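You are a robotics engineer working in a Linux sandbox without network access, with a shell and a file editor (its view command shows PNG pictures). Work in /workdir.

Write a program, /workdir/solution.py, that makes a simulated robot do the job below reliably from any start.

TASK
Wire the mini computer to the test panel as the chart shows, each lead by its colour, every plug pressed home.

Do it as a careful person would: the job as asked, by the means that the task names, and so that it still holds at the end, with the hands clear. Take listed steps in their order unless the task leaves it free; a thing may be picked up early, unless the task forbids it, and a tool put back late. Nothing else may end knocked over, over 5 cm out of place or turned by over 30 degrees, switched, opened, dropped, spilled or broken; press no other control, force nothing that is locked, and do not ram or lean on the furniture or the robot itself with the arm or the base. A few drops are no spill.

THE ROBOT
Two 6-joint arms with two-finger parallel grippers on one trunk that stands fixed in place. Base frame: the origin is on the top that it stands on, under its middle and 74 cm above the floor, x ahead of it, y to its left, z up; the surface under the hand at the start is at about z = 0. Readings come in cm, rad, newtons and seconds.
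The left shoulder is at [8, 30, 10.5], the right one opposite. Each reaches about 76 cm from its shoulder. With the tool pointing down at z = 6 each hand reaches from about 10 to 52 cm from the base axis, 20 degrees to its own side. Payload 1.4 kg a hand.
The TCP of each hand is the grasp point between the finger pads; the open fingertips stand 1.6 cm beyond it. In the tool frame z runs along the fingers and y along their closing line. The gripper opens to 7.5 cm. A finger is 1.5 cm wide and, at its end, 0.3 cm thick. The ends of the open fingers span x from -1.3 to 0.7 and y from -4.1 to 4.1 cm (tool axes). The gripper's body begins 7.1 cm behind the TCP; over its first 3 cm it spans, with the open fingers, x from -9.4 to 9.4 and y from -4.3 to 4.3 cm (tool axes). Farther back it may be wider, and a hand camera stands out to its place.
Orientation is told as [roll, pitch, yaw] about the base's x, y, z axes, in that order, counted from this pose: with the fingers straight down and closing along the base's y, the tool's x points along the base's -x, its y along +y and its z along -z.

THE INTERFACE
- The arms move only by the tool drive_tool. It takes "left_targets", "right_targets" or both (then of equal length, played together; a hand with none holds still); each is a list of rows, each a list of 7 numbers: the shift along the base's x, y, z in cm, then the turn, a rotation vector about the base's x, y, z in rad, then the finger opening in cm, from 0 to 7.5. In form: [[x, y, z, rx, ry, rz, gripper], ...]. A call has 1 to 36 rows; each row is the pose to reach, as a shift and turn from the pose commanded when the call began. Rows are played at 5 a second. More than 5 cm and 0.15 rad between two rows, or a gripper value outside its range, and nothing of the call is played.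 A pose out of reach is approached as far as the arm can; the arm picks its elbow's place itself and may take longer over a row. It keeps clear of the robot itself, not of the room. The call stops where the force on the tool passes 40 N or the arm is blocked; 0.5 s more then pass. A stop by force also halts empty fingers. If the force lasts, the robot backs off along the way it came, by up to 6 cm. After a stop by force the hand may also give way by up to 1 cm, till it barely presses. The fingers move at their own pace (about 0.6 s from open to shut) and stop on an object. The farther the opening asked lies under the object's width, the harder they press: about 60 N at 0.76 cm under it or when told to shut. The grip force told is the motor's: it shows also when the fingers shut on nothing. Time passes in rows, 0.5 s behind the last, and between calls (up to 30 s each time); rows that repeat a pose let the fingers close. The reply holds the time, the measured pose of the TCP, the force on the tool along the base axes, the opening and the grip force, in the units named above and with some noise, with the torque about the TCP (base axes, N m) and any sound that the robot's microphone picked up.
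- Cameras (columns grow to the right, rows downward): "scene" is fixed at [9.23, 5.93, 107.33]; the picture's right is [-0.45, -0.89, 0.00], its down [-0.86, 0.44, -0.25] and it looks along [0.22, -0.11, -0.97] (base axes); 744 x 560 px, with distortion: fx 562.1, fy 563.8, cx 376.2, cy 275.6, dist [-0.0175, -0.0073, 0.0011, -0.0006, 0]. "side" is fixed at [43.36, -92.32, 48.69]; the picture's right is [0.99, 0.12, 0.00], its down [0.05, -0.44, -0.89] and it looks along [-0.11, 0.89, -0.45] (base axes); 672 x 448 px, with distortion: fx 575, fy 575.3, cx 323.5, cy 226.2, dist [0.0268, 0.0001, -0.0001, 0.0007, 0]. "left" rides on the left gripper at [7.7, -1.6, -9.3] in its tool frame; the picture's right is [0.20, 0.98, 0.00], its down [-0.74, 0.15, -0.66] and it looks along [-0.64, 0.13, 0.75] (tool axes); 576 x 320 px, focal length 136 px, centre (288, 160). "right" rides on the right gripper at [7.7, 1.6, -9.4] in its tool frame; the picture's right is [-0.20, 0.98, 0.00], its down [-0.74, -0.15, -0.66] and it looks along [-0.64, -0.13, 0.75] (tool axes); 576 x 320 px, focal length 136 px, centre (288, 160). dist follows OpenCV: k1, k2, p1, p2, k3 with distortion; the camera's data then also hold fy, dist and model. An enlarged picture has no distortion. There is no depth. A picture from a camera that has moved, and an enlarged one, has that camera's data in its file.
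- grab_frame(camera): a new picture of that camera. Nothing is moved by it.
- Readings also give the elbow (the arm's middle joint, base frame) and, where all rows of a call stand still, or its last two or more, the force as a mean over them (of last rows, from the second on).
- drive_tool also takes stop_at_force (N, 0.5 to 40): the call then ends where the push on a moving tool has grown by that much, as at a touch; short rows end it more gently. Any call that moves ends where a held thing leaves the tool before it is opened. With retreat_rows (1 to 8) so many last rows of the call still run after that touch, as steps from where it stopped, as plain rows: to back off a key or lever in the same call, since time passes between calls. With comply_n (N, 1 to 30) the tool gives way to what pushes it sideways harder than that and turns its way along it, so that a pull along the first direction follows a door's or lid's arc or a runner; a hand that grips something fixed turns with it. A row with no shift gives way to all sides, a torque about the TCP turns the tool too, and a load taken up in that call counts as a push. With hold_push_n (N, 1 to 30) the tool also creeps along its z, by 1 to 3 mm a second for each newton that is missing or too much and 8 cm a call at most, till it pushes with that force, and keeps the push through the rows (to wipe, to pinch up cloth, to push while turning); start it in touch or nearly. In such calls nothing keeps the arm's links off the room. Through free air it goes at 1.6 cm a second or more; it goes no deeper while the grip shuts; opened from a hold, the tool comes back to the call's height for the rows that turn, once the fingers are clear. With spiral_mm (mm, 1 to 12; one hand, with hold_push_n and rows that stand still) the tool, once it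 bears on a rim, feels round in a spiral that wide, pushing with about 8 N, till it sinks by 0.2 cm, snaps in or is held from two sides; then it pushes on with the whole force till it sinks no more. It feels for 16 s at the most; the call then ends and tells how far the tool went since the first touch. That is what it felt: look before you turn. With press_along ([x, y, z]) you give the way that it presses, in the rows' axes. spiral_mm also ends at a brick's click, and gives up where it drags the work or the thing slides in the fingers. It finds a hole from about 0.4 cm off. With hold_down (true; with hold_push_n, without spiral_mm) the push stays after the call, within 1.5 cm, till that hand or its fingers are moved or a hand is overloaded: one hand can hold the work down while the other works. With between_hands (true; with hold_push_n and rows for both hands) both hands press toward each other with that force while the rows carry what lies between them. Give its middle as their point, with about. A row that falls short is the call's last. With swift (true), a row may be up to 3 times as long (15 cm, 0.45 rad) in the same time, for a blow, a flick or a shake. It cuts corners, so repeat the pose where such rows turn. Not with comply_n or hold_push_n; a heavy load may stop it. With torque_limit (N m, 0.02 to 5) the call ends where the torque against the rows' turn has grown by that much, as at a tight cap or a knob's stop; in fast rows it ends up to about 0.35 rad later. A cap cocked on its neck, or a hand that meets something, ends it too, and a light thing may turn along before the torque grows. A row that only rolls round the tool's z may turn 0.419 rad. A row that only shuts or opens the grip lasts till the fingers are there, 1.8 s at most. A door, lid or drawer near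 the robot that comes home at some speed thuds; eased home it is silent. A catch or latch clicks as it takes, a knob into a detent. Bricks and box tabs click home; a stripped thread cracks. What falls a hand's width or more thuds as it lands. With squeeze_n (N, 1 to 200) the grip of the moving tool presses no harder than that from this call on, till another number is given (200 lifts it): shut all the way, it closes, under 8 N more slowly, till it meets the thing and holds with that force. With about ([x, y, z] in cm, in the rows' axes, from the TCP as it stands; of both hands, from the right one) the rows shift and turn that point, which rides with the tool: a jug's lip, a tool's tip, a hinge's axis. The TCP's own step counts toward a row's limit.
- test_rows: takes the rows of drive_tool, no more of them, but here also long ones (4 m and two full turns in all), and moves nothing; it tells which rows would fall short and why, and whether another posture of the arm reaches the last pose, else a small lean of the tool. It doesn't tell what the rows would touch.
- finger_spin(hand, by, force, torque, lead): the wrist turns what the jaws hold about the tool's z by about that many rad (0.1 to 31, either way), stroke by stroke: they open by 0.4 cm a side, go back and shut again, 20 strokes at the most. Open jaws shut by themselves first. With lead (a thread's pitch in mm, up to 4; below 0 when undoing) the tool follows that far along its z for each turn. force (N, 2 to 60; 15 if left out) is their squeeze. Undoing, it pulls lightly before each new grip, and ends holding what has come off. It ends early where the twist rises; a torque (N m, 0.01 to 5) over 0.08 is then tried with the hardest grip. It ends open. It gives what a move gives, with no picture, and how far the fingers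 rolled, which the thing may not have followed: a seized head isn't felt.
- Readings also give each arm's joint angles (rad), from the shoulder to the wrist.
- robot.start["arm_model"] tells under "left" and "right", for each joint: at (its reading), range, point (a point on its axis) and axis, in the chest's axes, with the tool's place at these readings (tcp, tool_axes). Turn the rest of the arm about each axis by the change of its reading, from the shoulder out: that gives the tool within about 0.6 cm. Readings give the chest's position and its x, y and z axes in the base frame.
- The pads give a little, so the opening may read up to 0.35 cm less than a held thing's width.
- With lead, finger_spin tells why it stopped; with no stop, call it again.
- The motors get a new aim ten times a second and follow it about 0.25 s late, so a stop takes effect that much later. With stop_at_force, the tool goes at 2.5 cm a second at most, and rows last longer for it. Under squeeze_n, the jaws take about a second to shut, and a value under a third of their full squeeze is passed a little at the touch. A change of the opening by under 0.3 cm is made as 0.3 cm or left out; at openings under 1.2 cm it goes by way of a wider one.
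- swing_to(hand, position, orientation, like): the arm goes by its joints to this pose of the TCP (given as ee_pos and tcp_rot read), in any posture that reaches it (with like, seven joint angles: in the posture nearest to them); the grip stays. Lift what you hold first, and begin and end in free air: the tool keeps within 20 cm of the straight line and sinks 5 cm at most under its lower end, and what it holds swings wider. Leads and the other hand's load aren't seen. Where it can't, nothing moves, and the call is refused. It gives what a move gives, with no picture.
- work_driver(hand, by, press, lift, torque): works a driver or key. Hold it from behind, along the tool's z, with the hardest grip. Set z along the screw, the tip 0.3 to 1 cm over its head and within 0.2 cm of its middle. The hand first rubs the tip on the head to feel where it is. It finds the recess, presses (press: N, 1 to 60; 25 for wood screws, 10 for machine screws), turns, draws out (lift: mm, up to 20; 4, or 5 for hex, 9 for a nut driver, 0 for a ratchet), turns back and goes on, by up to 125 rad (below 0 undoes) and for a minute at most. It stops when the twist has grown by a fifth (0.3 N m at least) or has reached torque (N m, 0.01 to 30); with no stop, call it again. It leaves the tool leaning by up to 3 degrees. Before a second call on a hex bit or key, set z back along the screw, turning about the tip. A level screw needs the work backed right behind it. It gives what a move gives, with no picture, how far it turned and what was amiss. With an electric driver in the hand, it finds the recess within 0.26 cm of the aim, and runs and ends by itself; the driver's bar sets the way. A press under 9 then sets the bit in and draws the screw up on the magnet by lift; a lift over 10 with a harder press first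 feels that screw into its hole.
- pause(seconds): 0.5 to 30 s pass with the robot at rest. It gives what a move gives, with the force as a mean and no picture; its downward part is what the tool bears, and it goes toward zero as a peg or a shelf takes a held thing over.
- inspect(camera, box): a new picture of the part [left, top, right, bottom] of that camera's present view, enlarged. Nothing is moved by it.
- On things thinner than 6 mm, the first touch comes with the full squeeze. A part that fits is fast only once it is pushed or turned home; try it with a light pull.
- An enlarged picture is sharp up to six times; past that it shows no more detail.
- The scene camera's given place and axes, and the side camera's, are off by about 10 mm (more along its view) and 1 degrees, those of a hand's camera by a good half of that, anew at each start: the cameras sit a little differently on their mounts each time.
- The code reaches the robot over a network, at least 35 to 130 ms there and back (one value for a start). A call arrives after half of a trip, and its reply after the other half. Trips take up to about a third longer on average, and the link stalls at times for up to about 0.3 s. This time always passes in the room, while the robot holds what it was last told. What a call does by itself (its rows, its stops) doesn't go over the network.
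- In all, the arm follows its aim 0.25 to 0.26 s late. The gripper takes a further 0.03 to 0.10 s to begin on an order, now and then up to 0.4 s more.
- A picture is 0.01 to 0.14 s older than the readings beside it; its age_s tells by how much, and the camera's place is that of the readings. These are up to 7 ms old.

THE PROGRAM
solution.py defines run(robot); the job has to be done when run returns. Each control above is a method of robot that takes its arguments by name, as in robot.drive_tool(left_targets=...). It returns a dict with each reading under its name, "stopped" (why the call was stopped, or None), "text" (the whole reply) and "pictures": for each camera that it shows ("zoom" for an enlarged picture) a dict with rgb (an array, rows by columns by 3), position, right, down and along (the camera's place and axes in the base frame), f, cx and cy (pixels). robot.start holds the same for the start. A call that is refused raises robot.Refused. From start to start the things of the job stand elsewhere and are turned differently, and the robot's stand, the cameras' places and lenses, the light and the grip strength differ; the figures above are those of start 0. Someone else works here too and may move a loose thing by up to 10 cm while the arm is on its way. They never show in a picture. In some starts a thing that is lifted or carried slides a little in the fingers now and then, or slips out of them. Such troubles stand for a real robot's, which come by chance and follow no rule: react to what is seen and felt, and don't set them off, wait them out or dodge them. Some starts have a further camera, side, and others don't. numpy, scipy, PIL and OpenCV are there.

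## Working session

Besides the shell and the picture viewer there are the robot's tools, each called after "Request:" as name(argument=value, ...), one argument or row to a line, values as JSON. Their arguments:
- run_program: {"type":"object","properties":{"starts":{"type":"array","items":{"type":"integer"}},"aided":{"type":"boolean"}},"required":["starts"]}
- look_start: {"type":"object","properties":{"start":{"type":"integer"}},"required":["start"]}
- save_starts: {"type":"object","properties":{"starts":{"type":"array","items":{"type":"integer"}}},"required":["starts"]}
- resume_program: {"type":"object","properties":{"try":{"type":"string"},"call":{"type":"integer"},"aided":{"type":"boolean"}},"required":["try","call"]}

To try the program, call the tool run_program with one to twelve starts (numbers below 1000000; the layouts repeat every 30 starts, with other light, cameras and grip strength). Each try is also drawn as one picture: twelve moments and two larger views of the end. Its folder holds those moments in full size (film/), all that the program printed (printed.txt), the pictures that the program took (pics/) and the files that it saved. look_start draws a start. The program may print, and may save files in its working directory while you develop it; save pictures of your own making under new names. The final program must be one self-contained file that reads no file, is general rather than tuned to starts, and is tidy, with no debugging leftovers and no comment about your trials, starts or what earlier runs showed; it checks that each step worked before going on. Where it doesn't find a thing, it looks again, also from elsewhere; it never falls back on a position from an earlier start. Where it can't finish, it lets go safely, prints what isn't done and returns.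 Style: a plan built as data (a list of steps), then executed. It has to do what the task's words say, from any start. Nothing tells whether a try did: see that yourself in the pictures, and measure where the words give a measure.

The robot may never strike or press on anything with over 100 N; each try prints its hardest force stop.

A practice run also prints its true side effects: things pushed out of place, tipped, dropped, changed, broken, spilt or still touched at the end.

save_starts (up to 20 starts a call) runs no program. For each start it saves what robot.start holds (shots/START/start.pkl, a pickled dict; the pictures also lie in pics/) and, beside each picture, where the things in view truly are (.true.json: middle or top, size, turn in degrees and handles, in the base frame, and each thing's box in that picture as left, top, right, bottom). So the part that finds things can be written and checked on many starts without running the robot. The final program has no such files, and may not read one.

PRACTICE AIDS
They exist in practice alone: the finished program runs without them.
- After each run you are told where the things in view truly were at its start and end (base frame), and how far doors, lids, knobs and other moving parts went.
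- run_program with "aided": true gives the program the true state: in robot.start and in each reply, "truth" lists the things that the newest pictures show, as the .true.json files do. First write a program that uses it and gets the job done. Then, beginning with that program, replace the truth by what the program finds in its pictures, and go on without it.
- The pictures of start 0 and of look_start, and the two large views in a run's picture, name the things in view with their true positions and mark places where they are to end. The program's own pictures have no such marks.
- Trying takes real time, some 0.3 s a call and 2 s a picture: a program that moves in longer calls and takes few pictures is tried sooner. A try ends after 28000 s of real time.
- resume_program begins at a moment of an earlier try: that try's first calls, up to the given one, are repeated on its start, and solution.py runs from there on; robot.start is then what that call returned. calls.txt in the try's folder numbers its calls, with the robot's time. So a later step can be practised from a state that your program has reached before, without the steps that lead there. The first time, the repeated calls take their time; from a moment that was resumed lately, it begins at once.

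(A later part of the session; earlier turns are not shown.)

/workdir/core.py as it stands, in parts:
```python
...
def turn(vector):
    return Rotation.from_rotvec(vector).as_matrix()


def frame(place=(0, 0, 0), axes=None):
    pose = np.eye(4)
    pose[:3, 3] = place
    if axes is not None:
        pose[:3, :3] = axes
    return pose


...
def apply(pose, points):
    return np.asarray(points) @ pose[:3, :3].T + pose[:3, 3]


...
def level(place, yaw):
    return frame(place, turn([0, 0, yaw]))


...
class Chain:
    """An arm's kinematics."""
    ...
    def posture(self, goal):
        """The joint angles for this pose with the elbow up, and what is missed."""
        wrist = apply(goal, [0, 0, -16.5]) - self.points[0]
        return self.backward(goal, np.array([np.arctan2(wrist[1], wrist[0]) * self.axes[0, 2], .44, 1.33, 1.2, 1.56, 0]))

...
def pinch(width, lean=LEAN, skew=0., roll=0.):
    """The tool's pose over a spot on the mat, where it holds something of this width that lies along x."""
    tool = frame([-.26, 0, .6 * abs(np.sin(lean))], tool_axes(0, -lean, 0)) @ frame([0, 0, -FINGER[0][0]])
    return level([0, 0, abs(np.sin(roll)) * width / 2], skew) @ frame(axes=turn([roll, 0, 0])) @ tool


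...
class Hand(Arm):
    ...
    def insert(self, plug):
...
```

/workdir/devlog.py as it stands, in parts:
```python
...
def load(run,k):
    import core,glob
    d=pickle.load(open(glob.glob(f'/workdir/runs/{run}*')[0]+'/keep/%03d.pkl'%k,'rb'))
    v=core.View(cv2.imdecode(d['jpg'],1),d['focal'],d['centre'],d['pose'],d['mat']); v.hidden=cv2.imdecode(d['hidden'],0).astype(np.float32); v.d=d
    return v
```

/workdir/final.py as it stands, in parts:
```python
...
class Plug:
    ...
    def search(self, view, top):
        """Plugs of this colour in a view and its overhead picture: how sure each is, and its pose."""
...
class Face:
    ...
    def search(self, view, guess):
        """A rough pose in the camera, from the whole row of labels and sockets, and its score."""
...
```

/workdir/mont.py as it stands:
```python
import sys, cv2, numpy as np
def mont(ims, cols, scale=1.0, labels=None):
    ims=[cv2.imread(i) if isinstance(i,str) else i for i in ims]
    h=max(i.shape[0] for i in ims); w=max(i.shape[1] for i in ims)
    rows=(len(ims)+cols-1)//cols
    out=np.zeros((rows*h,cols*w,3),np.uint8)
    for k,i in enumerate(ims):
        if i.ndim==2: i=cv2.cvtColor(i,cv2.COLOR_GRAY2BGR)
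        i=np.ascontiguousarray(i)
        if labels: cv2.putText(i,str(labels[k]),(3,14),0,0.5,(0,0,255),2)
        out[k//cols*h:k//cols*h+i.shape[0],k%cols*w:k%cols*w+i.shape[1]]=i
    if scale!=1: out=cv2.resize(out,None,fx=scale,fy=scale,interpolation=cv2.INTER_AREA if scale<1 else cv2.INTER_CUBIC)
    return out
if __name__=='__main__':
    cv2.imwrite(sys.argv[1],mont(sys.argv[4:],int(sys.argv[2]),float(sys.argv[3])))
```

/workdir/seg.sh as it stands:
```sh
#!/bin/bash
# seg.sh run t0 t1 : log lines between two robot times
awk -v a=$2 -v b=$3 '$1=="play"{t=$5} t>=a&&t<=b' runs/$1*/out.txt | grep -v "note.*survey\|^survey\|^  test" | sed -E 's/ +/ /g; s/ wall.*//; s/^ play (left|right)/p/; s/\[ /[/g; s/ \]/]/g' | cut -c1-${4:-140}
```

```bash
cd /workdir; ./seg.sh 029_start19 632 690 150 | grep -v "^sight\|note"; 
```

```text
p 13 t 634.0 at [29.54 -42.31 1.7] err [0.53 -0.09 0.41 -1.38 -0.23 -0.16] F [-0.3, -0.1, 2.6] gap 3.88
p 4 t 635.6 at [29.54 -42.29 1.69] err [0.53 -0.07 0.4 -1.49 -0.13 -0.09] F [0.5, -0.9, 1.0] gap 1.48
grip -0.12 [-0.1 0.21 -0.04]
p 5 t 637.2 at [29.3 -42.18 6.82] err [0.22 0.05 -0.47 -0.98 1.11 -0.16] F [-0.1, -0.7, -2.0] gap 1.48
p 15 t 640.8 at [27.81 -28.28 8.26] err [0.96 -0.26 0.14 -0.54 -1.59 -1.63] F [2.0, -0.3, 0.1] gap 1.48
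held 0.533 [0.16 -0. -0. -0.2 -0.33 -0.25]
corner -0.003 -0.839
p 4 t 642.3 at [34.42 -27.94 5.45] err [0.35 0.05 -0.01 0.44 0.07 -0.54] F [2.6, -0.2, -0.2] gap 1.48
p 12 t 645.4 at [35.91 -28.29 5.56] err [0.33 -0.08 0.01 -0.02 -0.77 -0.33] F [-0.3, -0.3, -0.5] gap 1.48
tip [-0.63 -0.21 0.02 0.45 -0.96 0.39]
p 11 t 648.4 at [35.79 -28.12 5.52] err [0.34 -0.09 -0.02 0.07 -0.94 -0.17] F [0.3, -0.7, -0.6] gap 1.48
tip [-0.73 -0.1 0. 0.25 -0.45 0.22]
p 11 t 651.2 at [36.47 -28.03 5.47] err [0.17 -0.09 -0.1 0.04 -0.34 -0.3] F [0.2, 0.3, -0.9] gap 1.48
tip [-0.07 -0.04 -0.12 0.04 0.46 -0.07]
p 11 t 654.0 at [36.47 -27.99 5.49] err [0.33 -0.02 0.01 0.05 -0.69 -0.27] F [0.6, -0.3, -0.2] gap 1.48
p 1 t 654.7 at [36.46 -27.97 5.48] err [0.32 -0.04 -0.03 -0. -0.8 -0.24] F [0.8, 0.4, 0.4] gap 1.48
tip [-0.08 0.02 -0.12 0.09 0.57 -0.1]
p 19 t 657.5 at [36.62 -28.02 5.55] err [0.49 -0.11 0.05 -0.11 -1.26 -0.29] F [-1.1, 0.8, -0.3] gap 1.48
STOP stopped in row 11 (right hand): the arm was blocked; the commanded pose is now the measured one
p 1 t 658.3 at [36.45 -27.97 5.5] err [0.16 -0.01 -0.06 -0. -0.34 -0.12] F [1.0, 0.8, -0.8] gap 1.48
tip [-0.09 0.02 -0.1 -0.01 0.57 -0.04]
p 4 t 659.7 at [33.9 -28.08 5.83] err [0.94 -0.12 0.27 0.1 -1.66 -0.07] F [2.3, -1.2, 0.9] gap 1.48
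p 4 t 661.0 at [27.05 -28.37 8.15] err [0.4 -0.33 -0.09 -0.66 -1.36 0.12] F [-2.1, -1.0, -1.9] gap 1.48
held 0.532 [0. 0. -0. 0.04 0.02 0.07]
corner -0.003 -0.843
p 5 t 662.7 at [34.26 -27.98 5.64] err [0.23 0.02 0.1 0.28 0.08 -0.] F [2.8, -0.1, 1.1] gap 1.48
p 12 t 665.9 at [35.69 -27.87 5.53] err [0.24 -0.04 -0.07 -0.08 -0.57 -0.2] F [-0.5, 0.8, -1.3] gap 1.48
tip [-0.89 0.17 -0.09 -0.16 0.02 0.27]
p 11 t 668.9 at [35.75 -27.97 5.65] err [0.27 -0.01 0.03 -0.12 -0.62 -0.15] F [1.0, 0.9, 0.3] gap 1.48
tip [-0.8 0.04 0.08 -0.06 0.02 0.06]
p 12 t 671.9 at [36.46 -27.98 5.44] err [-0.27 0.01 -0.13 -0.11 0.37 0.03] F [-1.6, 0.4, 0.1] gap 1.48
tip [-0.11 0.04 -0.2 -0.01 0.99 0.19]
p 12 t 674.8 at [35.77 -27.99 5.55] err [0.29 0. -0.01 -0.06 -0.49 -0.17] F [0.7, -0.2, -0.3] gap 1.48
tip [-0.78 -0.05 -0.06 0.11 0.16 -0.15]
p 11 t 677.8 at [36.45 -28.03 5.46] err [0.1 -0.09 -0.14 -0.12 -0.3 -0.13] F [1.0, 0.8, 0.5] gap 1.48
tip [-0.09 -0.09 -0.15 -0.05 0.23 0.04]
p 11 t 680.6 at [36.45 -28.04 5.47] err [0.28 -0.01 0. -0.08 -0.53 -0.29] F [0.3, -0.1, -0.2] gap 1.48
p 1 t 681.4 at [36.45 -28.04 5.46] err [0.28 -0. -0.02 -0.08 -0.53 -0.17] F [0.9, 0.0, -0.3] gap 1.48
tip [-0.09 -0.11 -0.15 -0.05 0.23 -0.07]
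p 19 t 684.1 at [36.58 -28.02 5.54] err [0.41 0.02 0.07 -0.08 -0.81 -0.34] F [-0.1, -0.3, -0.2] gap 1.48
STOP stopped in row 11 (right hand): the arm was blocked; the commanded pose is now the measured one
p 1 t 684.9 at [36.48 -27.99 5.48] err [0.18 0.03 -0.07 -0.07 -0.3 -0.12] F [0.8, -0.2, -0.5] gap 1.48
tip [-0.06 -0.07 -0.13 -0.05 0.17 -0.18]
SETBACK the plug does not go in
p 4 t 686.3 at [34.16 -28.06 5.85] err [1.2 -0.04 0.3 0.03 -1.67 0.05] F [3.4, -0.4, 0.4] gap 1.48
bed [32.51 -41.47 0.5] -20.054 -2.304
p 10 t 689.0 at [31.84 -40.83 2.88] err [0.46 -0.01 0.59 -0.57 -0.83 -0.22] F [0.1, 0.5, 1.4] gap 1.48
laid 1.48
```

```bash
cd /workdir; ./seg.sh 029_start19 748 800 150 | grep -v "^sight\|note"; 
```

```text
p 5 t 749.3 at [31.89 -34.19 6.58] err [0.18 0.13 -0.53 -0.96 0.93 0.22] F [0.6, 0.4, -2.2] gap 1.9
p 14 t 752.7 at [27.55 -24.35 8.58] err [0.7 -0.3 0.2 -0.88 -0.86 -1.43] F [2.7, -0.1, 0.1] gap 1.9
held 0.954 [-0.05 -0.05 0.12 0.3 0.41 -1.38]
corner -0.01 -0.837
p 5 t 754.4 at [34.5 -23.83 5.56] err [0.26 0.19 0.04 0.73 0.36 -0.18] F [2.2, 1.9, 0.5] gap 1.9
p 12 t 757.5 at [35.95 -24.24 5.39] err [0.26 -0.03 -0.06 -0.01 -0.63 -0.22] F [-0.4, -0.1, -0.7] gap 1.9
tip [-0.82 -0.25 -0.1 0.41 -0.62 0.01]
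p 11 t 760.5 at [36.01 -24.1 5.54] err [0.34 -0.11 -0.01 -0.05 -0.85 -0.12] F [-0.1, 0.4, -0.9] gap 1.9
tip [-0.72 -0.11 0.06 0.12 -0.35 0.17]
p 11 t 763.3 at [36.62 -23.97 5.42] err [0.1 -0.07 -0.11 0.01 -0.41 -0.12] F [0.4, 0.6, -1.3] gap 1.9
tip [-0.13 0.01 -0.11 0.11 0.33 0.05]
p 11 t 766.1 at [36.62 -24.01 5.43] err [0.32 -0.11 -0.01 -0.04 -0.74 -0.2] F [0.4, 0.1, -0.1] gap 1.9
p 1 t 766.8 at [36.62 -24.02 5.43] err [0.32 -0.08 -0.02 -0.1 -0.74 -0.28] F [0.0, 0.2, -0.1] gap 1.9
tip [-0.13 -0.05 -0.1 0.16 0.33 -0.1]
p 19 t 769.6 at [36.72 -24.03 5.49] err [0.42 -0.08 0.04 -0.09 -0.91 -0.51] F [-1.0, 0.3, -0.2] gap 1.9
STOP stopped in row 11 (right hand): the arm was blocked; the commanded pose is now the measured one
p 1 t 770.3 at [36.65 -24.01 5.45] err [0.25 -0.05 -0.06 -0.1 -0.63 -0.06] F [-1.1, -0.1, 0.0] gap 1.9
tip [-0.1 -0.06 -0.08 0.16 0.27 -0.33]
p 4 t 771.7 at [34.08 -23.95 5.94] err [1.12 0.01 0.43 0.58 -1.53 0.22] F [2.8, -0.7, -0.5] gap 1.9
p 4 t 773.1 at [27.34 -24.28 8.15] err [0.49 -0.23 -0.08 -0.51 -1.85 -0.07] F [-2.9, -1.4, -2.6] gap 1.9
held 0.953 [0.02 0.02 -0.01 -0.06 -0.13 0.52]
corner -0.008 -0.851
p 5 t 774.8 at [34.48 -23.66 5.79] err [0.26 0.32 0.28 0.66 -0.19 -0.03] F [2.1, 0.5, 0.8] gap 1.9
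p 12 t 778.0 at [35.93 -23.98 5.55] err [0.26 0. 0.04 0.04 -0.75 -0.17] F [-0.2, 0.6, -1.3] gap 1.9
tip [-0.82 0.06 -0. -0.09 -0.38 -0.06]
p 12 t 781.2 at [36.65 -24.04 5.22] err [-0.24 -0.03 -0.28 -0.22 0.31 0.05] F [-1.8, 0.7, -0.4] gap 1.9
tip [-0.09 -0. -0.37 -0.21 1.06 0.21]
p 12 t 784.2 at [35.99 -24. 5.55] err [0.35 0.02 0.06 0.01 -0.83 0.04] F [0.9, -0.2, -0.9] gap 1.9
tip [-0.78 0.06 -0. 0.04 0.12 0.3]
p 11 t 787.1 at [36.64 -24.06 5.34] err [0.12 -0.02 -0.14 -0.09 -0.18 0.02] F [-0.9, -0.1, -0.5] gap 1.9
tip [-0.13 -0.02 -0.23 -0.09 0.63 0.03]
p 11 t 789.9 at [35.9 -24.11 5.48] err [0.28 -0.06 0.01 -0.08 -0.63 -0.1] F [-0.1, 0.2, -0.4] gap 1.9
tip [-0.86 -0.08 -0.09 -0.06 0.14 -0.12]
p 11 t 792.9 at [36.61 -23.97 5.43] err [0.07 0. -0.07 -0.03 -0.11 -0.06] F [-0.6, 0.1, 1.1] gap 1.9
tip [-0.13 0.05 -0.13 0.03 0.57 0.01]
p 11 t 795.7 at [36.6 -23.94 5.44] err [0.28 -0.01 0.02 -0.05 -0.68 -0.07] F [0.7, 0.0, -0.3] gap 1.9
p 1 t 796.5 at [36.59 -23.94 5.44] err [0.28 -0.04 0.01 -0.05 -0.68 -0.19] F [0.4, -0.2, -0.9] gap 1.9
tip [-0.15 0.07 -0.12 0.03 0.57 -0.11]
p 19 t 799.2 at [36.77 -24.09 5.5] err [0.47 -0.19 0.07 -0.05 -1.03 -0.59] F [0.0, -0.3, -0.3] gap 1.9
STOP stopped in row 11 (right hand): the arm was blocked; the commanded pose is now the measured one
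p 1 t 800.0 at [36.63 -24.03 5.46] err [0.15 0.02 -0.02 -0.06 -0.4 0.04] F [-0.8, -0.1, 0.1] gap 1.9
tip [-0.11 -0.05 -0.1 0.03 0.51 -0.51]
SETBACK the plug does not go in
```

```bash
cd /workdir; cat > t21.py <<'E'
import glob,re,sys,numpy as np,collections
rows=[]
for run in sorted(sum((glob.glob('runs/%s_*'%p) for p in sys.argv[1:]),[])):
    L=[re.sub(r' +',' ',l.strip()) for l in open(run+'/out.txt')]
    col=None;tips=[];side=None;held=None
    for i,l in enumerate(L):
        w=l.split()
        if not w: continue
        if w[0]=='STEP':
            m=re.search(r'(black|green|red|white|yellow)',l); col=m and m[1]; side=w[1][0]; tips=[]
        if w[0]=='held': held=[float(x) for x in re.findall(r'-?\d+\.?\d*',l)]; tips=[]
        if w[0]=='tip': tips.append([float(x) for x in re.findall(r'-?\d+\.?\d*',l)])
        if w[0]=='play' and w[2] in('19','18','20','21') and len(tips)>=3 and L[i-1].startswith('tip'):
            nxt=next(x for x in L[i:] if x.startswith('tip'))
            d=float(re.findall(r'-?\d+\.?\d*',nxt)[0])
            pre=[t for t in tips if t[0]<-.5][-1] if any(t[0]<-.5 for t in tips) else [0,0,0]
            rows.append((run[5:],side,col,d>.4,pre[:3],tips[-2][:3],tips[-1][:3],held[0],w[4]))
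for r in rows:
    if not r[3]: print(r)
ok=[r for r in rows if r[3]]
for c in 'black green red white yellow'.split():
    a=np.array([r[5] for r in ok if r[2]==c]); b=np.array([r[6] for r in ok if r[2]==c])
    print(c,len(a),a.mean(0).round(2),a.std(0).round(2),b.mean(0).round(2),b.std(0).round(2), 'z of deep', np.round([x[2] for x in b if x[0]>.2],2))
E
python3 t21.py 022 023 024 029
```

```text
('022_start4', 'l', 'black', False, [-0.81, 0.01, -0.0], [-0.34, 0.05, -0.14], [-0.34, 0.0, -0.13], 0.846, '269.9')
('022_start4', 'l', 'black', False, [-0.8, 0.03, -0.1], [-0.3, 0.01, -0.12], [-0.31, -0.0, -0.12], 0.85, '302.6')
('022_start4', 'l', 'black', False, [-0.85, 0.0, 0.2], [-0.19, -0.08, 0.05], [-0.19, -0.11, 0.07], 0.476, '348.8')
('022_start4', 'l', 'black', False, [-0.83, 0.01, -0.1], [-0.16, 0.06, -0.12], [-0.16, 0.05, -0.12], 0.46, '474.4')
('022_start4', 'l', 'black', False, [-0.87, -0.1, -0.16], [-0.05, 0.07, -0.33], [-0.05, 0.08, -0.33], 0.895, '859.4')
('022_start9', 'l', 'black', False, [-0.73, 0.01, -0.04], [-0.14, -0.06, -0.16], [-0.15, -0.05, -0.15], 0.816, '215.3')
('022_start9', 'l', 'black', False, [-0.82, -0.07, -0.23], [0.07, 0.09, -0.29], [0.06, 0.05, -0.28], 0.838, '262.4')
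('022_start9', 'l', 'yellow', False, [-0.79, 0.09, 0.08], [-0.13, -0.02, -0.1], [-0.16, -0.02, -0.09], 0.701, '324.4')
('023_start48', 'l', 'yellow', False, [-0.76, -0.04, 0.03], [0.0, 0.04, 0.03], [0.02, 0.06, 0.04], 0.527, '227.4')
('024_start40', 'r', 'black', False, [-0.75, 0.05, 0.06], [-0.16, -0.1, -0.12], [-0.19, -0.09, -0.12], 0.907, '818.0')
('024_start41', 'l', 'white', False, [-0.81, -0.06, 0.06], [-0.08, 0.09, -0.14], [-0.1, 0.08, -0.14], 0.537, '102.3')
('024_start41', 'r', 'yellow', False, [-0.71, -0.03, 0.08], [-0.15, -0.08, -0.13], [-0.16, -0.06, -0.11], 0.815, '794.8')
('024_start44', 'l', 'yellow', False, [-0.68, -0.01, 0.07], [-0.12, 0.03, -0.15], [-0.1, 0.1, -0.16], 0.714, '228.8')
('024_start46', 'l', 'white', False, [-0.89, 0.07, -0.07], [-0.09, -0.01, -0.17], [-0.17, -0.14, -0.14], 0.717, '104.9')
('024_start46', 'l', 'black', False, [-0.79, 0.03, -0.06], [0.01, -0.05, -0.15], [0.01, -0.11, -0.16], 1.0, '256.0')
('029_start19', 'l', 'red', False, [-0.99, 0.11, -0.03], [0.01, -0.13, -0.01], [-0.03, -0.29, 0.03], 0.891, '528.9')
('029_start19', 'r', 'white', False, [-0.73, -0.1, 0.0], [-0.07, -0.04, -0.12], [-0.08, 0.02, -0.12], 0.533, '657.5')
('029_start19', 'r', 'white', False, [-0.78, -0.05, -0.06], [-0.09, -0.09, -0.15], [-0.09, -0.11, -0.15], 0.532, '684.1')
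('029_start19', 'r', 'green', False, [-0.72, -0.11, 0.06], [-0.13, 0.01, -0.11], [-0.13, -0.05, -0.1], 0.954, '769.6')
('029_start19', 'r', 'green', False, [-0.86, -0.08, -0.09], [-0.13, 0.05, -0.13], [-0.15, 0.07, -0.12], 0.953, '799.2')
('029_start19', 'r', 'yellow', False, [-0.85, -0.01, -0.11], [-0.06, -0.0, -0.11], [-0.1, -0.09, -0.1], 0.693, '975.4')
('029_start22', 'l', 'red', False, [-0.77, 0.05, 0.1], [-0.02, 0.13, -0.02], [0.07, 0.2, 0.04], 0.764, '313.9')
('029_start22', 'r', 'red', False, [-0.8, -0.09, 0.07], [-0.02, 0.13, 0.08], [-0.03, 0.21, 0.13], 0.857, '638.2')
('029_start74', 'l', 'yellow', False, [-0.8, 0.12, -0.02], [-0.16, -0.01, -0.12], [-0.2, -0.06, -0.11], 0.718, '305.6')
('029_start74', 'l', 'yellow', False, [-0.88, -0.07, -0.06], [-0.14, 0.09, -0.17], [-0.16, 0.09, -0.16], 0.718, '333.1')
black 54 [ 0.08 -0.02  0.01] [0.22 0.1  0.11] [ 0.23 -0.02  0.1 ] [0.34 0.13 0.21] z of deep [-0.    0.37  0.53  0.14  0.31  0.17  0.41  0.25  0.42  0.16  0.61  0.22
  0.42  0.34  0.93  0.06  0.43 -0.03  0.07]
green 39 [-0.1   0.02 -0.  ] [0.05 0.06 0.05] [-0.02  0.03 -0.01] [0.07 0.08 0.05] z of deep []
red 40 [ 0.07 -0.01 -0.03] [0.05 0.05 0.05] [ 0.19 -0.01 -0.01] [0.07 0.09 0.05] z of deep [-0.04 -0.07 -0.03  0.07 -0.07  0.01 -0.04 -0.04  0.02 -0.02  0.03  0.01
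 -0.14  0.02 -0.16  0.02 -0.05  0.01]
white 40 [-0.02  0.   -0.03] [0.06 0.06 0.07] [0.08 0.01 0.01] [0.07 0.08 0.05] z of deep [0.01]
yellow 40 [ 0.   -0.    0.01] [0.05 0.06 0.05] [ 0.11 -0.01  0.03] [0.08 0.08 0.05] z of deep [-0.    0.03  0.05 -0.03 -0.  ]
```

```bash
cd /workdir; for s in 19 22 70 72; do grep -E "^check" runs/029_start$s/out.txt | awk '{printf "%s %.2f %.2f %.1f | ", $2,$3,$4,$5; if (NR%5==0) print ""}'; echo; done; grep -B1 "^check black" runs/029_start19/out.txt; cat nt.sh; ls runs/029_start19 | head -20
```

```text
black 0.65 -0.07 1.1 | green 0.96 -0.02 0.7 | red 1.00 -0.03 0.0 | white 0.95 -0.10 -0.2 | yellow 0.86 -0.11 -1.8 | 
black 0.89 -0.18 -2.8 | green 0.95 -0.01 -0.1 | red 0.77 0.04 -0.6 | white 1.00 -0.04 0.2 | yellow 0.97 -0.07 0.5 | 
black 0.67 -0.10 1.9 | green 0.93 0.05 1.1 | red 0.90 0.07 0.0 | white 0.89 -0.04 0.3 | yellow 0.87 -0.06 -2.9 | 

black 0.71 -0.12 3.6 | green 0.97 -0.09 0.3 | red 0.97 -0.10 0.9 | white 1.00 -0.02 -0.2 | yellow 1.00 0.04 -0.3 | 
black 0.93 0.01 -0.3 | green 0.87 0.03 -1.0 | red 0.97 0.09 -0.3 | white 0.95 -0.07 0.3 | yellow 0.95 0.00 0.1 | 
black 0.59 -0.12 3.4 | green 1.00 -0.08 0.1 | red 1.00 -0.05 1.4 | white 1.00 -0.01 -0.0 | yellow 0.95 0.03 -0.3 | 

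black 0.80 -0.07 1.4 | green 0.98 -0.13 1.0 | red 0.98 -0.03 0.4 | white 1.00 -0.07 0.0 | yellow 1.00 -0.14 -0.3 | 
black 0.89 0.00 0.3 | green 0.83 0.01 0.4 | red 0.93 0.07 -0.9 | white 1.00 -0.03 0.3 | yellow 0.92 0.02 0.2 | 
black 0.84 -0.07 2.5 | green 1.00 -0.12 1.3 | red 0.98 -0.04 0.2 | white 1.00 -0.05 0.1 | yellow 0.95 -0.10 -0.1 | 

black 0.62 -0.05 1.8 | green 0.98 -0.07 0.0 | red 1.00 -0.09 0.1 | white 0.93 -0.10 -0.7 | yellow 0.94 -0.15 -1.1 | 
black 0.89 -0.01 -0.2 | green 0.77 -0.04 0.2 | red 0.71 0.05 0.1 | white 1.00 -0.01 0.9 | yellow 0.98 -0.00 0.2 | 
black 0.78 -0.03 2.4 | green 0.95 -0.04 0.7 | red 0.97 -0.04 0.4 | white 0.85 -0.11 -0.9 | yellow 0.89 -0.10 -1.6 | 

  note 120 plug black 0.65 keep 106
check black 0.65 -0.065 1.135
--
  note 196 plug black 0.89 keep 175
check black 0.891 -0.183 -2.759
--
  note 202 plug black 0.67 keep 176
check black 0.667 -0.098 1.909
#!/bin/bash
# nt.sh run cols scale n1 n2 ...
r=$(ls -d /workdir/runs/$1*|head -1); c=$2; s=$3; shift 3; f=""
for n in "$@"; do f="$f $r/notes/$(printf %03d $n).jpg"; done
python3 /workdir/mont.py /workdir/v/a.png $c $s $f
calls.txt
film
film.png
keep
notes
out.txt
pics
printed.txt
solution.py
```

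```bash
cd /workdir; ./seg.sh 029_start76 320 335 200; grep -n "forearm" runs/*/out.txt | cut -c1-160; grep -h "^face" runs/029_start76/out.txt | head -2; tail -3 runs/029_start76/calls.txt | cut -c1-200
```

```text
p 3 t 320.8 at [35.78 6.78 11.44] err [0.46 0.05 -0.15 -0.01 -0.57 -0.18] F [0.4, 0.4, -0.7] gap 2.64
STEP left look at the loose plugs 320.8
p 8 t 323.1 at [33.24 25.67 12.9] err [0.24 0.12 -0.1 0.8 -0.79 0.8] F [-2.9, 0.1, -1.8] gap 7.5
p 5 t 325.1 at [20.8 24.87 12.4] err [0.8 0.32 0.4 0.83 -1.18 -0.46] F [3.1, 0.4, 0.8] gap 7.5
order red
STEP left plug the red lead into USB A 325.1
 note 50 trace keep 49
SHIFT red 0 2.794
p 13 t 329.1 at [21.17 32.27 11.13] err [0.66 -0.23 4.93 3.9 -2.01 -6.13] F [0.7, -0.5, -0.6] gap 2.94
STOP stopped in row 12 (left hand): the arm was blocked (forearm on something outside); the commanded pose is now the measured one
SETBACK stopped in row 12 (left hand): the arm was blocked (forearm on something outside); the commanded pose is now the measured one
STEP left plug the red lead into USB A 329.1
p 13 t 332.3 at [32.31 25.46 12.94] err [-0.69 -0.09 -0.06 -0.23 0.23 0.68] F [-3.4, 0.5, -1.9] gap 7.5
p 5 t 334.4 at [20.09 24.87 12.12] err [0.09 0.32 0.12 0.91 -0.68 -1.01] F [2.4, 0.2, 1.7] gap 7.5
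 note 53 trace keep 51
SHIFT red 3 10.353
runs/024_start38/out.txt:234:STOP stopped in row 7 (left hand): the arm was blocked (forearm on something outside); the commanded pose is now the measured one
runs/024_start46/out.txt:303:STOP stopped in row 16 (left hand): the arm was blocked (forearm on something outside); the commanded pose is now the measured one
runs/024_start46/out.txt:304:SETBACK stopped in row 16 (left hand): the arm was blocked (forearm on something outside); the commanded pose is now the measured o
runs/029_start70/out.txt:280:STOP stopped in row 4 (left hand): the arm was blocked (forearm on something outside); the commanded pose is now the measured one
runs/029_start70/out.txt:283:STOP stopped in row 4 (left hand): the arm was blocked (forearm on something outside); the commanded pose is now the measured one
runs/029_start70/out.txt:287:STOP stopped in row 4 (left hand): the arm was blocked (forearm on something outside); the commanded pose is now the measured one
runs/029_start70/out.txt:289:STOP stopped in row 5 (left hand): the arm was blocked (forearm on something outside); the commanded pose is now the measured one
runs/029_start70/out.txt:291:STOP stopped in row 5 (left hand): the arm was blocked (forearm on something outside); the commanded pose is now the measured one
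runs/029_start70/out.txt:293:STOP stopped in row 5 (left hand): the arm was blocked (forearm on something outside); the commanded pose is now the measured one
runs/029_start70/out.txt:296:STOP stopped in row 5 (left hand): the arm was blocked (forearm on something outside); the commanded pose is now the measured one
runs/029_start70/out.txt:300:STOP stopped in row 6 (left hand): the arm was blocked (forearm on something outside); the commanded pose is now the measured one
runs/029_start70/out.txt:302:STOP stopped in row 5 (left hand): the arm was blocked (forearm on something outside); the commanded pose is now the measured one
runs/029_start70/out.txt:304:STOP stopped in row 6 (left hand): the arm was blocked (forearm on something outside); the commanded pose is now the measured one
runs/029_start70/out.txt:306:STOP stopped in row 6 (left hand): the arm was blocked (forearm on something outside); the commanded pose is now the measured one
runs/029_start76/out.txt:296:STOP stopped in row 12 (left hand): the arm was blocked (forearm on something outside); the commanded pose is now the measured one
runs/029_start76/out.txt:297:SETBACK stopped in row 12 (left hand): the arm was blocked (forearm on something outside); the commanded pose is now the measured o
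face 21 [40.51 14.92  4.53  0.02 -0.01 -0.05] [40.44 15.1   4.55  0.    0.    0.  ]
face 34 [ 40.35 -29.8    3.96   0.04   0.    -0.04] [ 40.41 -29.95   4.55   0.     0.     0.  ]
463 799.1 s drive_tool
464 799.2 s inspect
465 803.7 s drive_tool
```

```bash
cd /workdir; sed -n 268,310p runs/029_start70/out.txt | grep -v note | sed 's/  */ /g' | cut -c1-150; grep -h "^face" runs/029_start70/out.txt | head -1;  sed -n 228,234p runs/024_start38/out.txt | sed 's/  */ /g' | cut -c1-150; grep -h "^face" runs/024_start38/out.txt | head -1; sed -n 299,303p runs/024_start46/out.txt | sed 's/  */ /g'| cut -c1-150; ls runs/029_start70/film
```

```text
lying 0.881 [17.08 36.23 0.25] [ 3.64 1.5 86.01]
grasp [0. 0.46 0. ] 3.344 2.3
 play left 16 t 270.1 at [18.17 36.6 5.48] err [ 0.73 -0.18 1.68 7.45 2.86 -3.78] F [0.3, -0.3, -0.1] gap 3.91 wall 500/19
STOP stopped in row 5 (left hand): the arm was blocked; the commanded pose is now the measured one
lying 0.893 [17.13 36.2 0.18] [ 2.92 -2.53 84.59]
 play left 13 t 271.9 at [17.82 36.15 4.55] err [ 0.37 -0.48 0.78 2.04 0.61 -3.52] F [-0.8, -2.0, -1.0] gap 3.91 wall 503/19
STOP stopped in row 5 (left hand): the arm was blocked; the commanded pose is now the measured one
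 play left 13 t 275.2 at [17.39 35.71 4.74] err [-0.06 -0.92 0.97 0.34 0.83 -2.64] F [2.0, -7.6, 1.8] gap 3.91 wall 506/19
 play left 12 t 278.2 at [17.33 35.71 4.53] err [-0.04 -1.5 1.43 0.15 1.15 -4.68] F [4.5, -12.1, 4.3] gap 3.91 wall 508/19
 play left 14 t 279.5 at [17.4 35.79 4.35] err [ 0.21 -1.26 3.6 1.81 0.71 -4.98] F [-0.3, -2.1, 0.8] gap 3.91 wall 509/19
STOP stopped in row 4 (left hand): the arm was blocked (forearm on something outside); the commanded pose is now the measured one
HIGH 2.457
 play left 13 t 280.9 at [17.25 35.52 4.76] err [-0.09 -1.61 1.88 0.64 1.16 -5.15] F [1.3, -1.3, 0.9] gap 3.91 wall 510/19
STOP stopped in row 4 (left hand): the arm was blocked (forearm on something outside); the commanded pose is now the measured one
lying 0.899 [17.18 36.09 0.34] [ 3.96 3.65 85.54]
 play left 14 t 282.4 at [16.93 34.92 5.7 ] err [-0.5 -2.25 2.77 4.05 0.83 -6.24] F [0.3, -1.4, 1.8] gap 3.91 wall 512/19
STOP stopped in row 4 (left hand): the arm was blocked (forearm on something outside); the commanded pose is now the measured one
 play left 15 t 283.9 at [17.05 34.83 5.76] err [-0.38 -2.34 2.83 3.5 0.25 -6.48] F [-0.1, -1.7, 1.4] gap 3.91 wall 513/19
STOP stopped in row 5 (left hand): the arm was blocked (forearm on something outside); the commanded pose is now the measured one
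 play left 15 t 285.4 at [16.99 34.65 6.06] err [-0.44 -2.52 3.13 2.59 0.3 -6.6 ] F [1.0, -1.9, 1.8] gap 3.91 wall 515/19
STOP stopped in row 5 (left hand): the arm was blocked (forearm on something outside); the commanded pose is now the measured one
 play left 17 t 287.0 at [17.13 34.81 5.46] err [-0.11 -2.28 4.66 3.44 -0.57 -6.84] F [-0.8, -1.7, 1.1] gap 3.91 wall 517/19
STOP stopped in row 5 (left hand): the arm was blocked (forearm on something outside); the commanded pose is now the measured one
HIGH 3.459
 play left 15 t 288.5 at [16.82 34.45 6.12] err [-0.61 -2.72 3.19 1.09 1.09 -6.73] F [1.0, -4.0, 2.5] gap 3.91 wall 518/19
STOP stopped in row 5 (left hand): the arm was blocked (forearm on something outside); the commanded pose is now the measured one
lying 0.913 [17.2 36.13 0.31] [ 2.53 3.26 85.33]
 play left 16 t 290.3 at [17.04 34.62 5.74] err [-0.32 -2.59 2.82 1.22 1.39 -6.62] F [0.9, -14.4, 5.2] gap 3.91 wall 520/19
STOP stopped in row 6 (left hand): the arm was blocked (forearm on something outside); the commanded pose is now the measured one
 play left 15 t 291.9 at [16.8 34.27 6.34] err [-0.56 -2.94 3.42 -0.09 2.18 -7.04] F [0.3, -3.3, 2.3] gap 3.91 wall 522/19
STOP stopped in row 5 (left hand): the arm was blocked (forearm on something outside); the commanded pose is now the measured one
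 play left 16 t 293.6 at [16.87 34.51 5.98] err [-0.49 -2.7 3.06 0.55 1.54 -7.19] F [1.6, -16.3, 6.6] gap 3.91 wall 523/19
STOP stopped in row 6 (left hand): the arm was blocked (forearm on something outside); the commanded pose is now the measured one
 play left 17 t 295.2 at [17.16 34.64 5.26] err [-0.07 -2.49 4.47 1.53 0.21 -7.16] F [1.4, -10.2, 6.2] gap 3.91 wall 524/19
STOP stopped in row 6 (left hand): the arm was blocked (forearm on something outside); the commanded pose is now the measured one
HIGH 3.279
SETBACK the fingers do not get down beside the lead
 play left 3 t 296.5 at [17.04 34.25 8.62] err [-0.32 -0.35 -1.88 -0.59 0.65 -0.59] F [-0.2, 0.6, 1.4] gap 3.91 wall 525/19
STOP stopped in row 3 (left hand): the arm was blocked; the commanded pose is now the measured one
face 21 [35.86 20.55  4.67  0.02 -0.01  0.01] [35.74 20.27  4.55  0.    0.    0.  ]
SHIFT red 0 2.682
 play left 16 t 242.7 at [18.56 41.87 6.8 ] err [ 0.73 -0.16 0.66 1.02 -0.53 -0.62] F [0.4, 0.0, 0.8] gap 2.93 wall 551/17
 note 35 plug red 0.96 keep 37
lying 0.891 [16.65 41.83 0.56] [ 1.4 1.83 84.72]
grasp [0. 0. 0.]
 play left 13 t 244.9 at [16.77 40.54 4.02] err [-0.02 -0.52 0.28 0.43 1.6 0.31] F [1.2, -0.4, -0.5] gap 2.93 wall 555/17
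STOP stopped in row 7 (left hand): the arm was blocked (forearm on something outside); the commanded pose is now the measured one
face 21 [35.7  20.65  4.33  0.02  0.01 -0.03] [35.68 20.44  4.55  0.    0.    0.  ]
survey 2 red 0.83 (20.5 32.7) 81
 note 46 trace keep 47
SHIFT red 0 2.44
 play left 16 t 325.6 at [21.41 32.18 10.42] err [ 0.87 -0.74 4.22 3.83 -2.39 -5.03] F [-1.6, -2.2, -0.9] gap 2.92 wall 748/25
STOP stopped in row 16 (left hand): the arm was blocked (forearm on something outside); the commanded pose is now the measured one
00_0s.png
01_37s.png
02_62s.png
03_98s.png
04_141s.png
05_177s.png
06_256s.png
07_317s.png
08_439s.png
09_603s.png
10_670s.png
11_747s.png
```

View /workdir/start0/pics/000_scene.png

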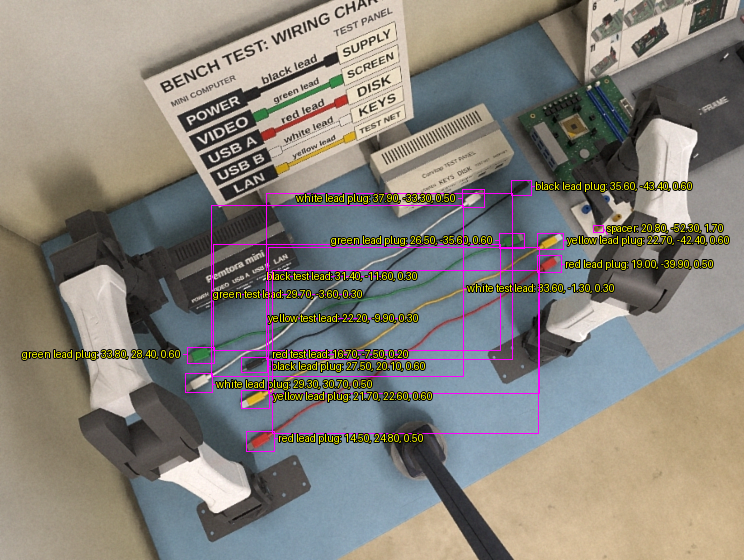

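```bash
cd /workdir; cat > t22.py <<'E'
import pickle,numpy as np
from core import *
np.set_printoptions(precision=1,suppress=True,linewidth=200)
st=pickle.load(open('shots/10/start.pkl','rb'))
ch=Chain(st,'left')
print(ch.points, ch.axes, ch.home, ch.tool[:3,3], ch.low, ch.high)
def pts(j):
    link=np.eye(4); P=[];A=[]
    for point,axis,cross,angle in zip(ch.points,ch.axes,ch.crosses,j-ch.home):
        P.append(apply(link,point)); A.append(link[:3,:3]@axis)
        spin=np.eye(3)+np.sin(angle)*cross+(1-np.cos(angle))*cross@cross
        link=link@frame(point-spin@point,spin)
    return np.array(P),np.array(A)
def case(name,pos,head,lean,flip,err,dev):
    tool=level([0,0,0],np.radians(head))@pinch(1.6,lean,flip); tool[:3,3]=pos
    tool[:3,:3]=turn(np.radians(err))@tool[:3,:3]
    j,m=ch.posture(tool); P,A=pts(j)
    print(name,'j',j.round(2).tolist(),'miss',round(m,2)); print('  elbow',P[2]-[0,dev,0],'j4',P[3]-[0,dev,0],A[3].round(2),'j5',P[4]-[0,dev,0],A[4].round(2).tolist(),'j6',P[5]-[0,dev,0])
case('70a',[18.17,36.6,5.48],86,-.46,0,[7.45,2.86,-3.78],20.3)
case('70b',[17.39,35.71,4.74],85,-.46,0,[.34,.83,-2.6],20.3)
case('70c',[17.04,34.62,5.74],85,-.46,0,[1.22,1.39,-6.62],20.3)
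for lean in (0,-.23,-.46): case('76 %s'%lean,[21.17,32.27,11.13],81,lean,0,[3.9,-2,-6.1],15.1)
case('38',[16.77,40.54,4.02],84.7,0,0,[.4,1.6,.3],20.4)
E
python3 t22.py; python3 - <<'E'
import sys; sys.path.insert(0,'/workdir')
E
python3 mont.py v/a.png 2 1 runs/029_start70/film/06_256s.png runs/029_start70/film/07_317s.png
```

```text
[[ 6.  30.   6.4]
 [ 8.  30.  10.5]
 [19.2 29.9 34.4]
 [44.4 29.7 35.2]
 [48.3 29.6 27.8]
 [44.3 29.6 24.3]] [[ 0.  0. -1.]
 [ 0.  1.  0.]
 [ 0.  1.  0.]
 [ 0.  1.  0.]
 [ 1. -0. -0.]
 [ 0.  0.  1.]] [0.  0.4 1.3 1.4 1.6 0. ] [39.7 29.5 11.2] [-2.6 -1.5  0.  -1.5  0.  -2.1] [3.  2.1 3.1 1.5 3.1 2.1]
70a j [-0.84, -0.05, 2.27, 1.23, 1.43, 0.59] miss 0.0
  elbow [ 6.4 10.2 36.9] j4 [21.8 27.4 26.7] [-0.8  0.7  0. ] j5 [22.8 28.5 18.5] [0.63, 0.71, -0.31] j6 [20.  24.6 16.4]
70b j [-0.91, 0.01, 2.31, 1.23, 1.36, 0.49] miss 0.0
  elbow [ 7.4 11.5 36.9] j4 [20.9 28.9 24.5] [-0.8  0.6 -0. ] j5 [21.3 29.4 16.2] [0.56, 0.73, -0.4] j6 [18.8 25.  14.6]
70c j [-0.85, -0.04, 2.31, 1.27, 1.38, 0.49] miss 0.0
  elbow [ 6.5 10.4 36.9] j4 [21.5 27.3 25.7] [-0.8  0.7  0. ] j5 [22.  27.8 17.3] [0.61, 0.69, -0.39] j6 [19.2 23.7 15.7]
76 0 j [-0.33, -0.43, 2.2, 1.31, 1.62, 0.97] miss 0.0
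  elbow [-2.6 12.  34.5] j4 [21.3 20.2 35.4] [-0.3  0.9 -0. ] j5 [25.4 21.6 28.3] [0.94, 0.32, 0.06] j6 [21.8 20.5 24.5]
76 -0.23 j [-0.5, -0.29, 2.16, 1.36, 1.44, 0.8] miss 0.0
  elbow [ 1.1 12.3 35.8] j4 [23.3 24.3 34.2] [-0.5  0.9 -0. ] j5 [26.1 25.8 26.5] [0.88, 0.47, -0.09] j6 [22.6 23.4 23.4]
76 -0.46 j [-0.61, -0.12, 2.12, 1.43, 1.31, 0.65] miss 0.0
  elbow [ 5.  14.3 36.7] j4 [25.3 28.4 32. ] [-0.6  0.8 -0. ] j5 [26.7 29.4 23.7] [0.79, 0.55, -0.29] j6 [23.3 25.9 21.6]
38 j [-0.9, -0.27, 2.4, 1.03, 1.6, 0.58] miss 0.0
  elbow [ 2.9  5.6 35.9] j4 [17.7 24.5 28.1] [-0.8  0.6  0. ] j5 [20.1 27.5 20.6] [0.62, 0.79, -0.01] j6 [17.5 24.4 17.1]
```

View /workdir/v/a.png

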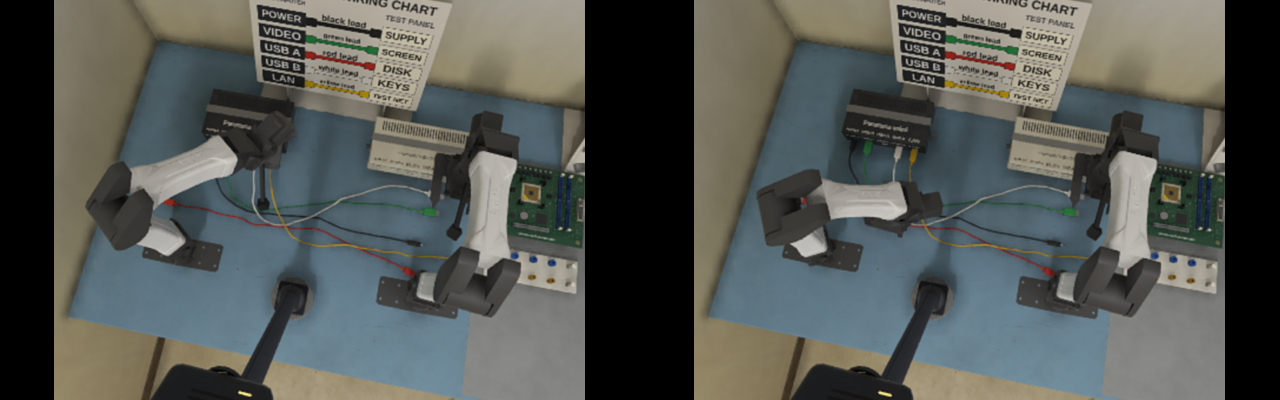

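```bash
cd /workdir; grep -h "^STOP" runs/02[2349]*/out.txt | sed -E 's/row [0-9]+/row N/; s/(left|right)/X/g; s/[-0-9.]+/#/g' | cut -c1-170 | sort | uniq -c | sort -rn | head -20; for s in 70 72 15 17 22; do echo "== $s"; python3 sm.py 029_start$s | grep -E "!!|STOP|SHIFT.*SHIFT|TIPPED" | cut -c1-420; done
```

```text
    216 STOP stopped in row N (X hand): the arm was blocked; the commanded pose is now the measured one
     18 STOP stopped in row N (X hand): the force on the tool passed its limit at # N (the readings are from after the stop); the commanded pose is now the measured one
     14 STOP stopped in row N (X hand): the arm was blocked (forearm on something outside); the commanded pose is now the measured one
      4 STOP t: # | X_ee_pos: [#, #, #] | X_tcp_rot: [#, #, #] | X_force: [#, #, #] | X_torque: [#, #, #] | X_finger_gap: # | X_gripper_force: # | X_joint a
      3 STOP stopped in row N (X hand): the held thing X the tool; the commanded pose is now the measured one
      2 STOP t: # | X_ee_pos: [#, #, #] | X_tcp_rot: [#, #, #] | X_force: [#, #, #] | X_torque: [#, #, #] | X_finger_gap: # | X_gripper_force: # | X_joint an
      2 STOP t: # | X_ee_pos: [#, #, #] | X_tcp_rot: [#, #, #] | X_force: [#, #, #] | X_torque: [#, #, #] | X_finger_gap: # | X_gripper_force: # | X_joint 
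      2 STOP t: # | X_ee_pos: [#, #, #] | X_tcp_rot: [#, #, #] | X_force: [#, #, #] | X_mean force: [#, #, #] | X_torque: [#, #, #] | X_finger_gap: # | 
      1 STOP t: # | X_ee_pos: [#, #, #] | X_tcp_rot: [#, #, #] | X_force: [#, #, #] | X_torque: [#, #, #] | X_finger_gap: # | X_gripper_force: # | X_joint angl
      1 STOP t: # | X_ee_pos: [#, #, #] | X_tcp_rot: [#, #, #] | X_force: [#, #, #] | X_torque: [#, #, #] | X_finger_gap: # | X_gripper_force: # | X_joi
== 70
179 L yellow: 0.64(11.5 24.4)89 | !! the lead is out of reach n27 
179 L yellow: 0.64(11.5 24.4)89 | S2 0.56(11.5 24.3)89 | SHIFT i1 r4.5 n30 | STOP unreach | HIGH 0.48 | grip -0.31 n32 | bed(26 19)20 c0.3 | S1 0.66(25.4 19.2)21 | grip -0.12 n35 | felt -0.28 | DONE | S2 
263 L red: 0.85(17.5 37.4)83 | SHIFT i0 r2.8 n42 | STOP row 4 (left hand): the arm was blocked (forearm on somethin | HIGH 2.457 | STOP row 4 (left hand): the arm was blocked (forearm on somethin | STOP row 4 (left hand): the arm was blocked (forearm on somethin | STOP row 5 (left hand): the arm was blocked (forearm on somethin | STOP row 5 (left hand): the arm was blocked (forearm on somethin | STOP row 5 (left hand
== 72
149 L white: 0.84(21.1 20.3)59 | STOP row 6 (left hand): the force on the tool passed its limit a | grip -0.13 n29 | DONE | S2 
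== 15
327 R green: 0.78(37.6 -33.4)-83 | SHIFT i8 r4.3 n56 | grip -0.29 n58 | bed(34 -26)-77 c-2.7 | S2 0.63(37.5 -27.4)-36 | SHIFT i1 r5.3 n62 | grip -0.37 n64 | bed(33 -25)-49 c-2.8 | S1 0.72(35.5 -27.9)-36 | grip -0.05 n67 | DONE | S8 
== 17
380 R black: 0.63(38.8 -26.8)-90 | SHIFT i0 r1.3 n63 | !! the lead is out of reach there n64 
== 22
175 L yellow: 0.77(21.8 24.4)89 | STOP row 6 (left hand): the force on the tool passed its limit a | grip -0.1 n26 | DONE | S2 
222 L red: 0.86(14.3 37.0)89 | SHIFT i15 r6.3 n32 | grip -0.29 n34 | bed(24 32)92 c-2.5 | S2 0.84(19.5 24.6)105 | SHIFT i0 r2.5 n37 | grip -0.1 n39 | bed(23 23)63 c-2.5 | S2 0.85(22.3 25.0)98 | grip -0.12 n43 | felt 0.257 | DONE | S2 0.83(13.7 -32.7)-90 
517 R red: 0.84(13.7 -32.6)-90 | SHIFT i10 r6.7 n82 | grip -0.37 n84 | bed(28 -32)-92 c-2.3 | S2 0.85(20.8 -24.0)-158 | SHIFT i0 r2.0 n87 | grip 0.15 n89 | !! the fingers did not close on the lead alone n89 
```

```bash
cd /workdir; grep -A1 -E "note (27|28|94|95|104|105) " runs/029_start76/out.txt | grep -v play| cut -c1-120; grep -A1 -E "note (22|23|32|33|34|45|46|77|78) " runs/029_start19/out.txt | grep -v play | cut -c1-120; python3 mont.py v/a.png 3 0.8 runs/029_start76/notes/{028,095,105}.jpg runs/029_start19/notes/{021,023,034,046,076,078}.jpg
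```

```text
  note 27 plug black 0.37 keep 28
lying 0.386 [29.42 23.66 -0.  ] [ 0.    0.13 68.32]
--
  note 28 plug black 0.32 keep 29
lying 0.318 [29.45 23.68 -0.  ] [-0.03  0.32 66.31]
--
  note 94 survey keep 84
survey 1 black 0.71 (31.0 -34.3) -81 red 0.55 (12.3 -28.5) -120 yellow 0.79 (26.7 -39.7) -90
--
  note 95 plug black 0.36 keep 85
lying 0.339 [ 31.06 -34.1    0.  ] [  0.06   0.03 -72.57]
--
  note 104 plug black 0.55 keep 93
lying 0.587 [ 37.1  -10.21  -0.  ] [-0.14  0.16  8.66]
--
  note 105 plug black 0.54 keep 94
lying 0.593 [ 36.91 -10.47  -0.  ] [-0.02  0.34  8.46]
  note 22 plug green 0.54 keep 23
  note 23 plug green 0.27 keep 23
lying 0.597 [38.15 18.81  0.  ] [ -0.06   0.12 142.45]
--
  note 32 plug green 0.25 keep 30
lying 0.552 [38.1  18.75  0.  ] [ -0.03   0.04 142.09]
--
  note 33 plug green 0.14 keep 31
  note 34 plug green 0.12 keep 31
lying 0.127 [36.79 18.94  0.  ] [  0.23  -0.07 136.29]
--
  note 45 plug green 0.15 keep 41
  note 46 plug green 0.19 keep 41
lying 0.146 [21.57 26.29  0.  ] [-0.19  0.03 96.67]
--
  note 77 cord 1.00 keep 68
cord 0.999 [33.69 13.87  0.  ] [  0.     0.   173.59]
--
  note 78 cord 0.99 keep 69
cord 0.992 [33.64 13.39  0.  ] [  0.     0.   169.58]
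```

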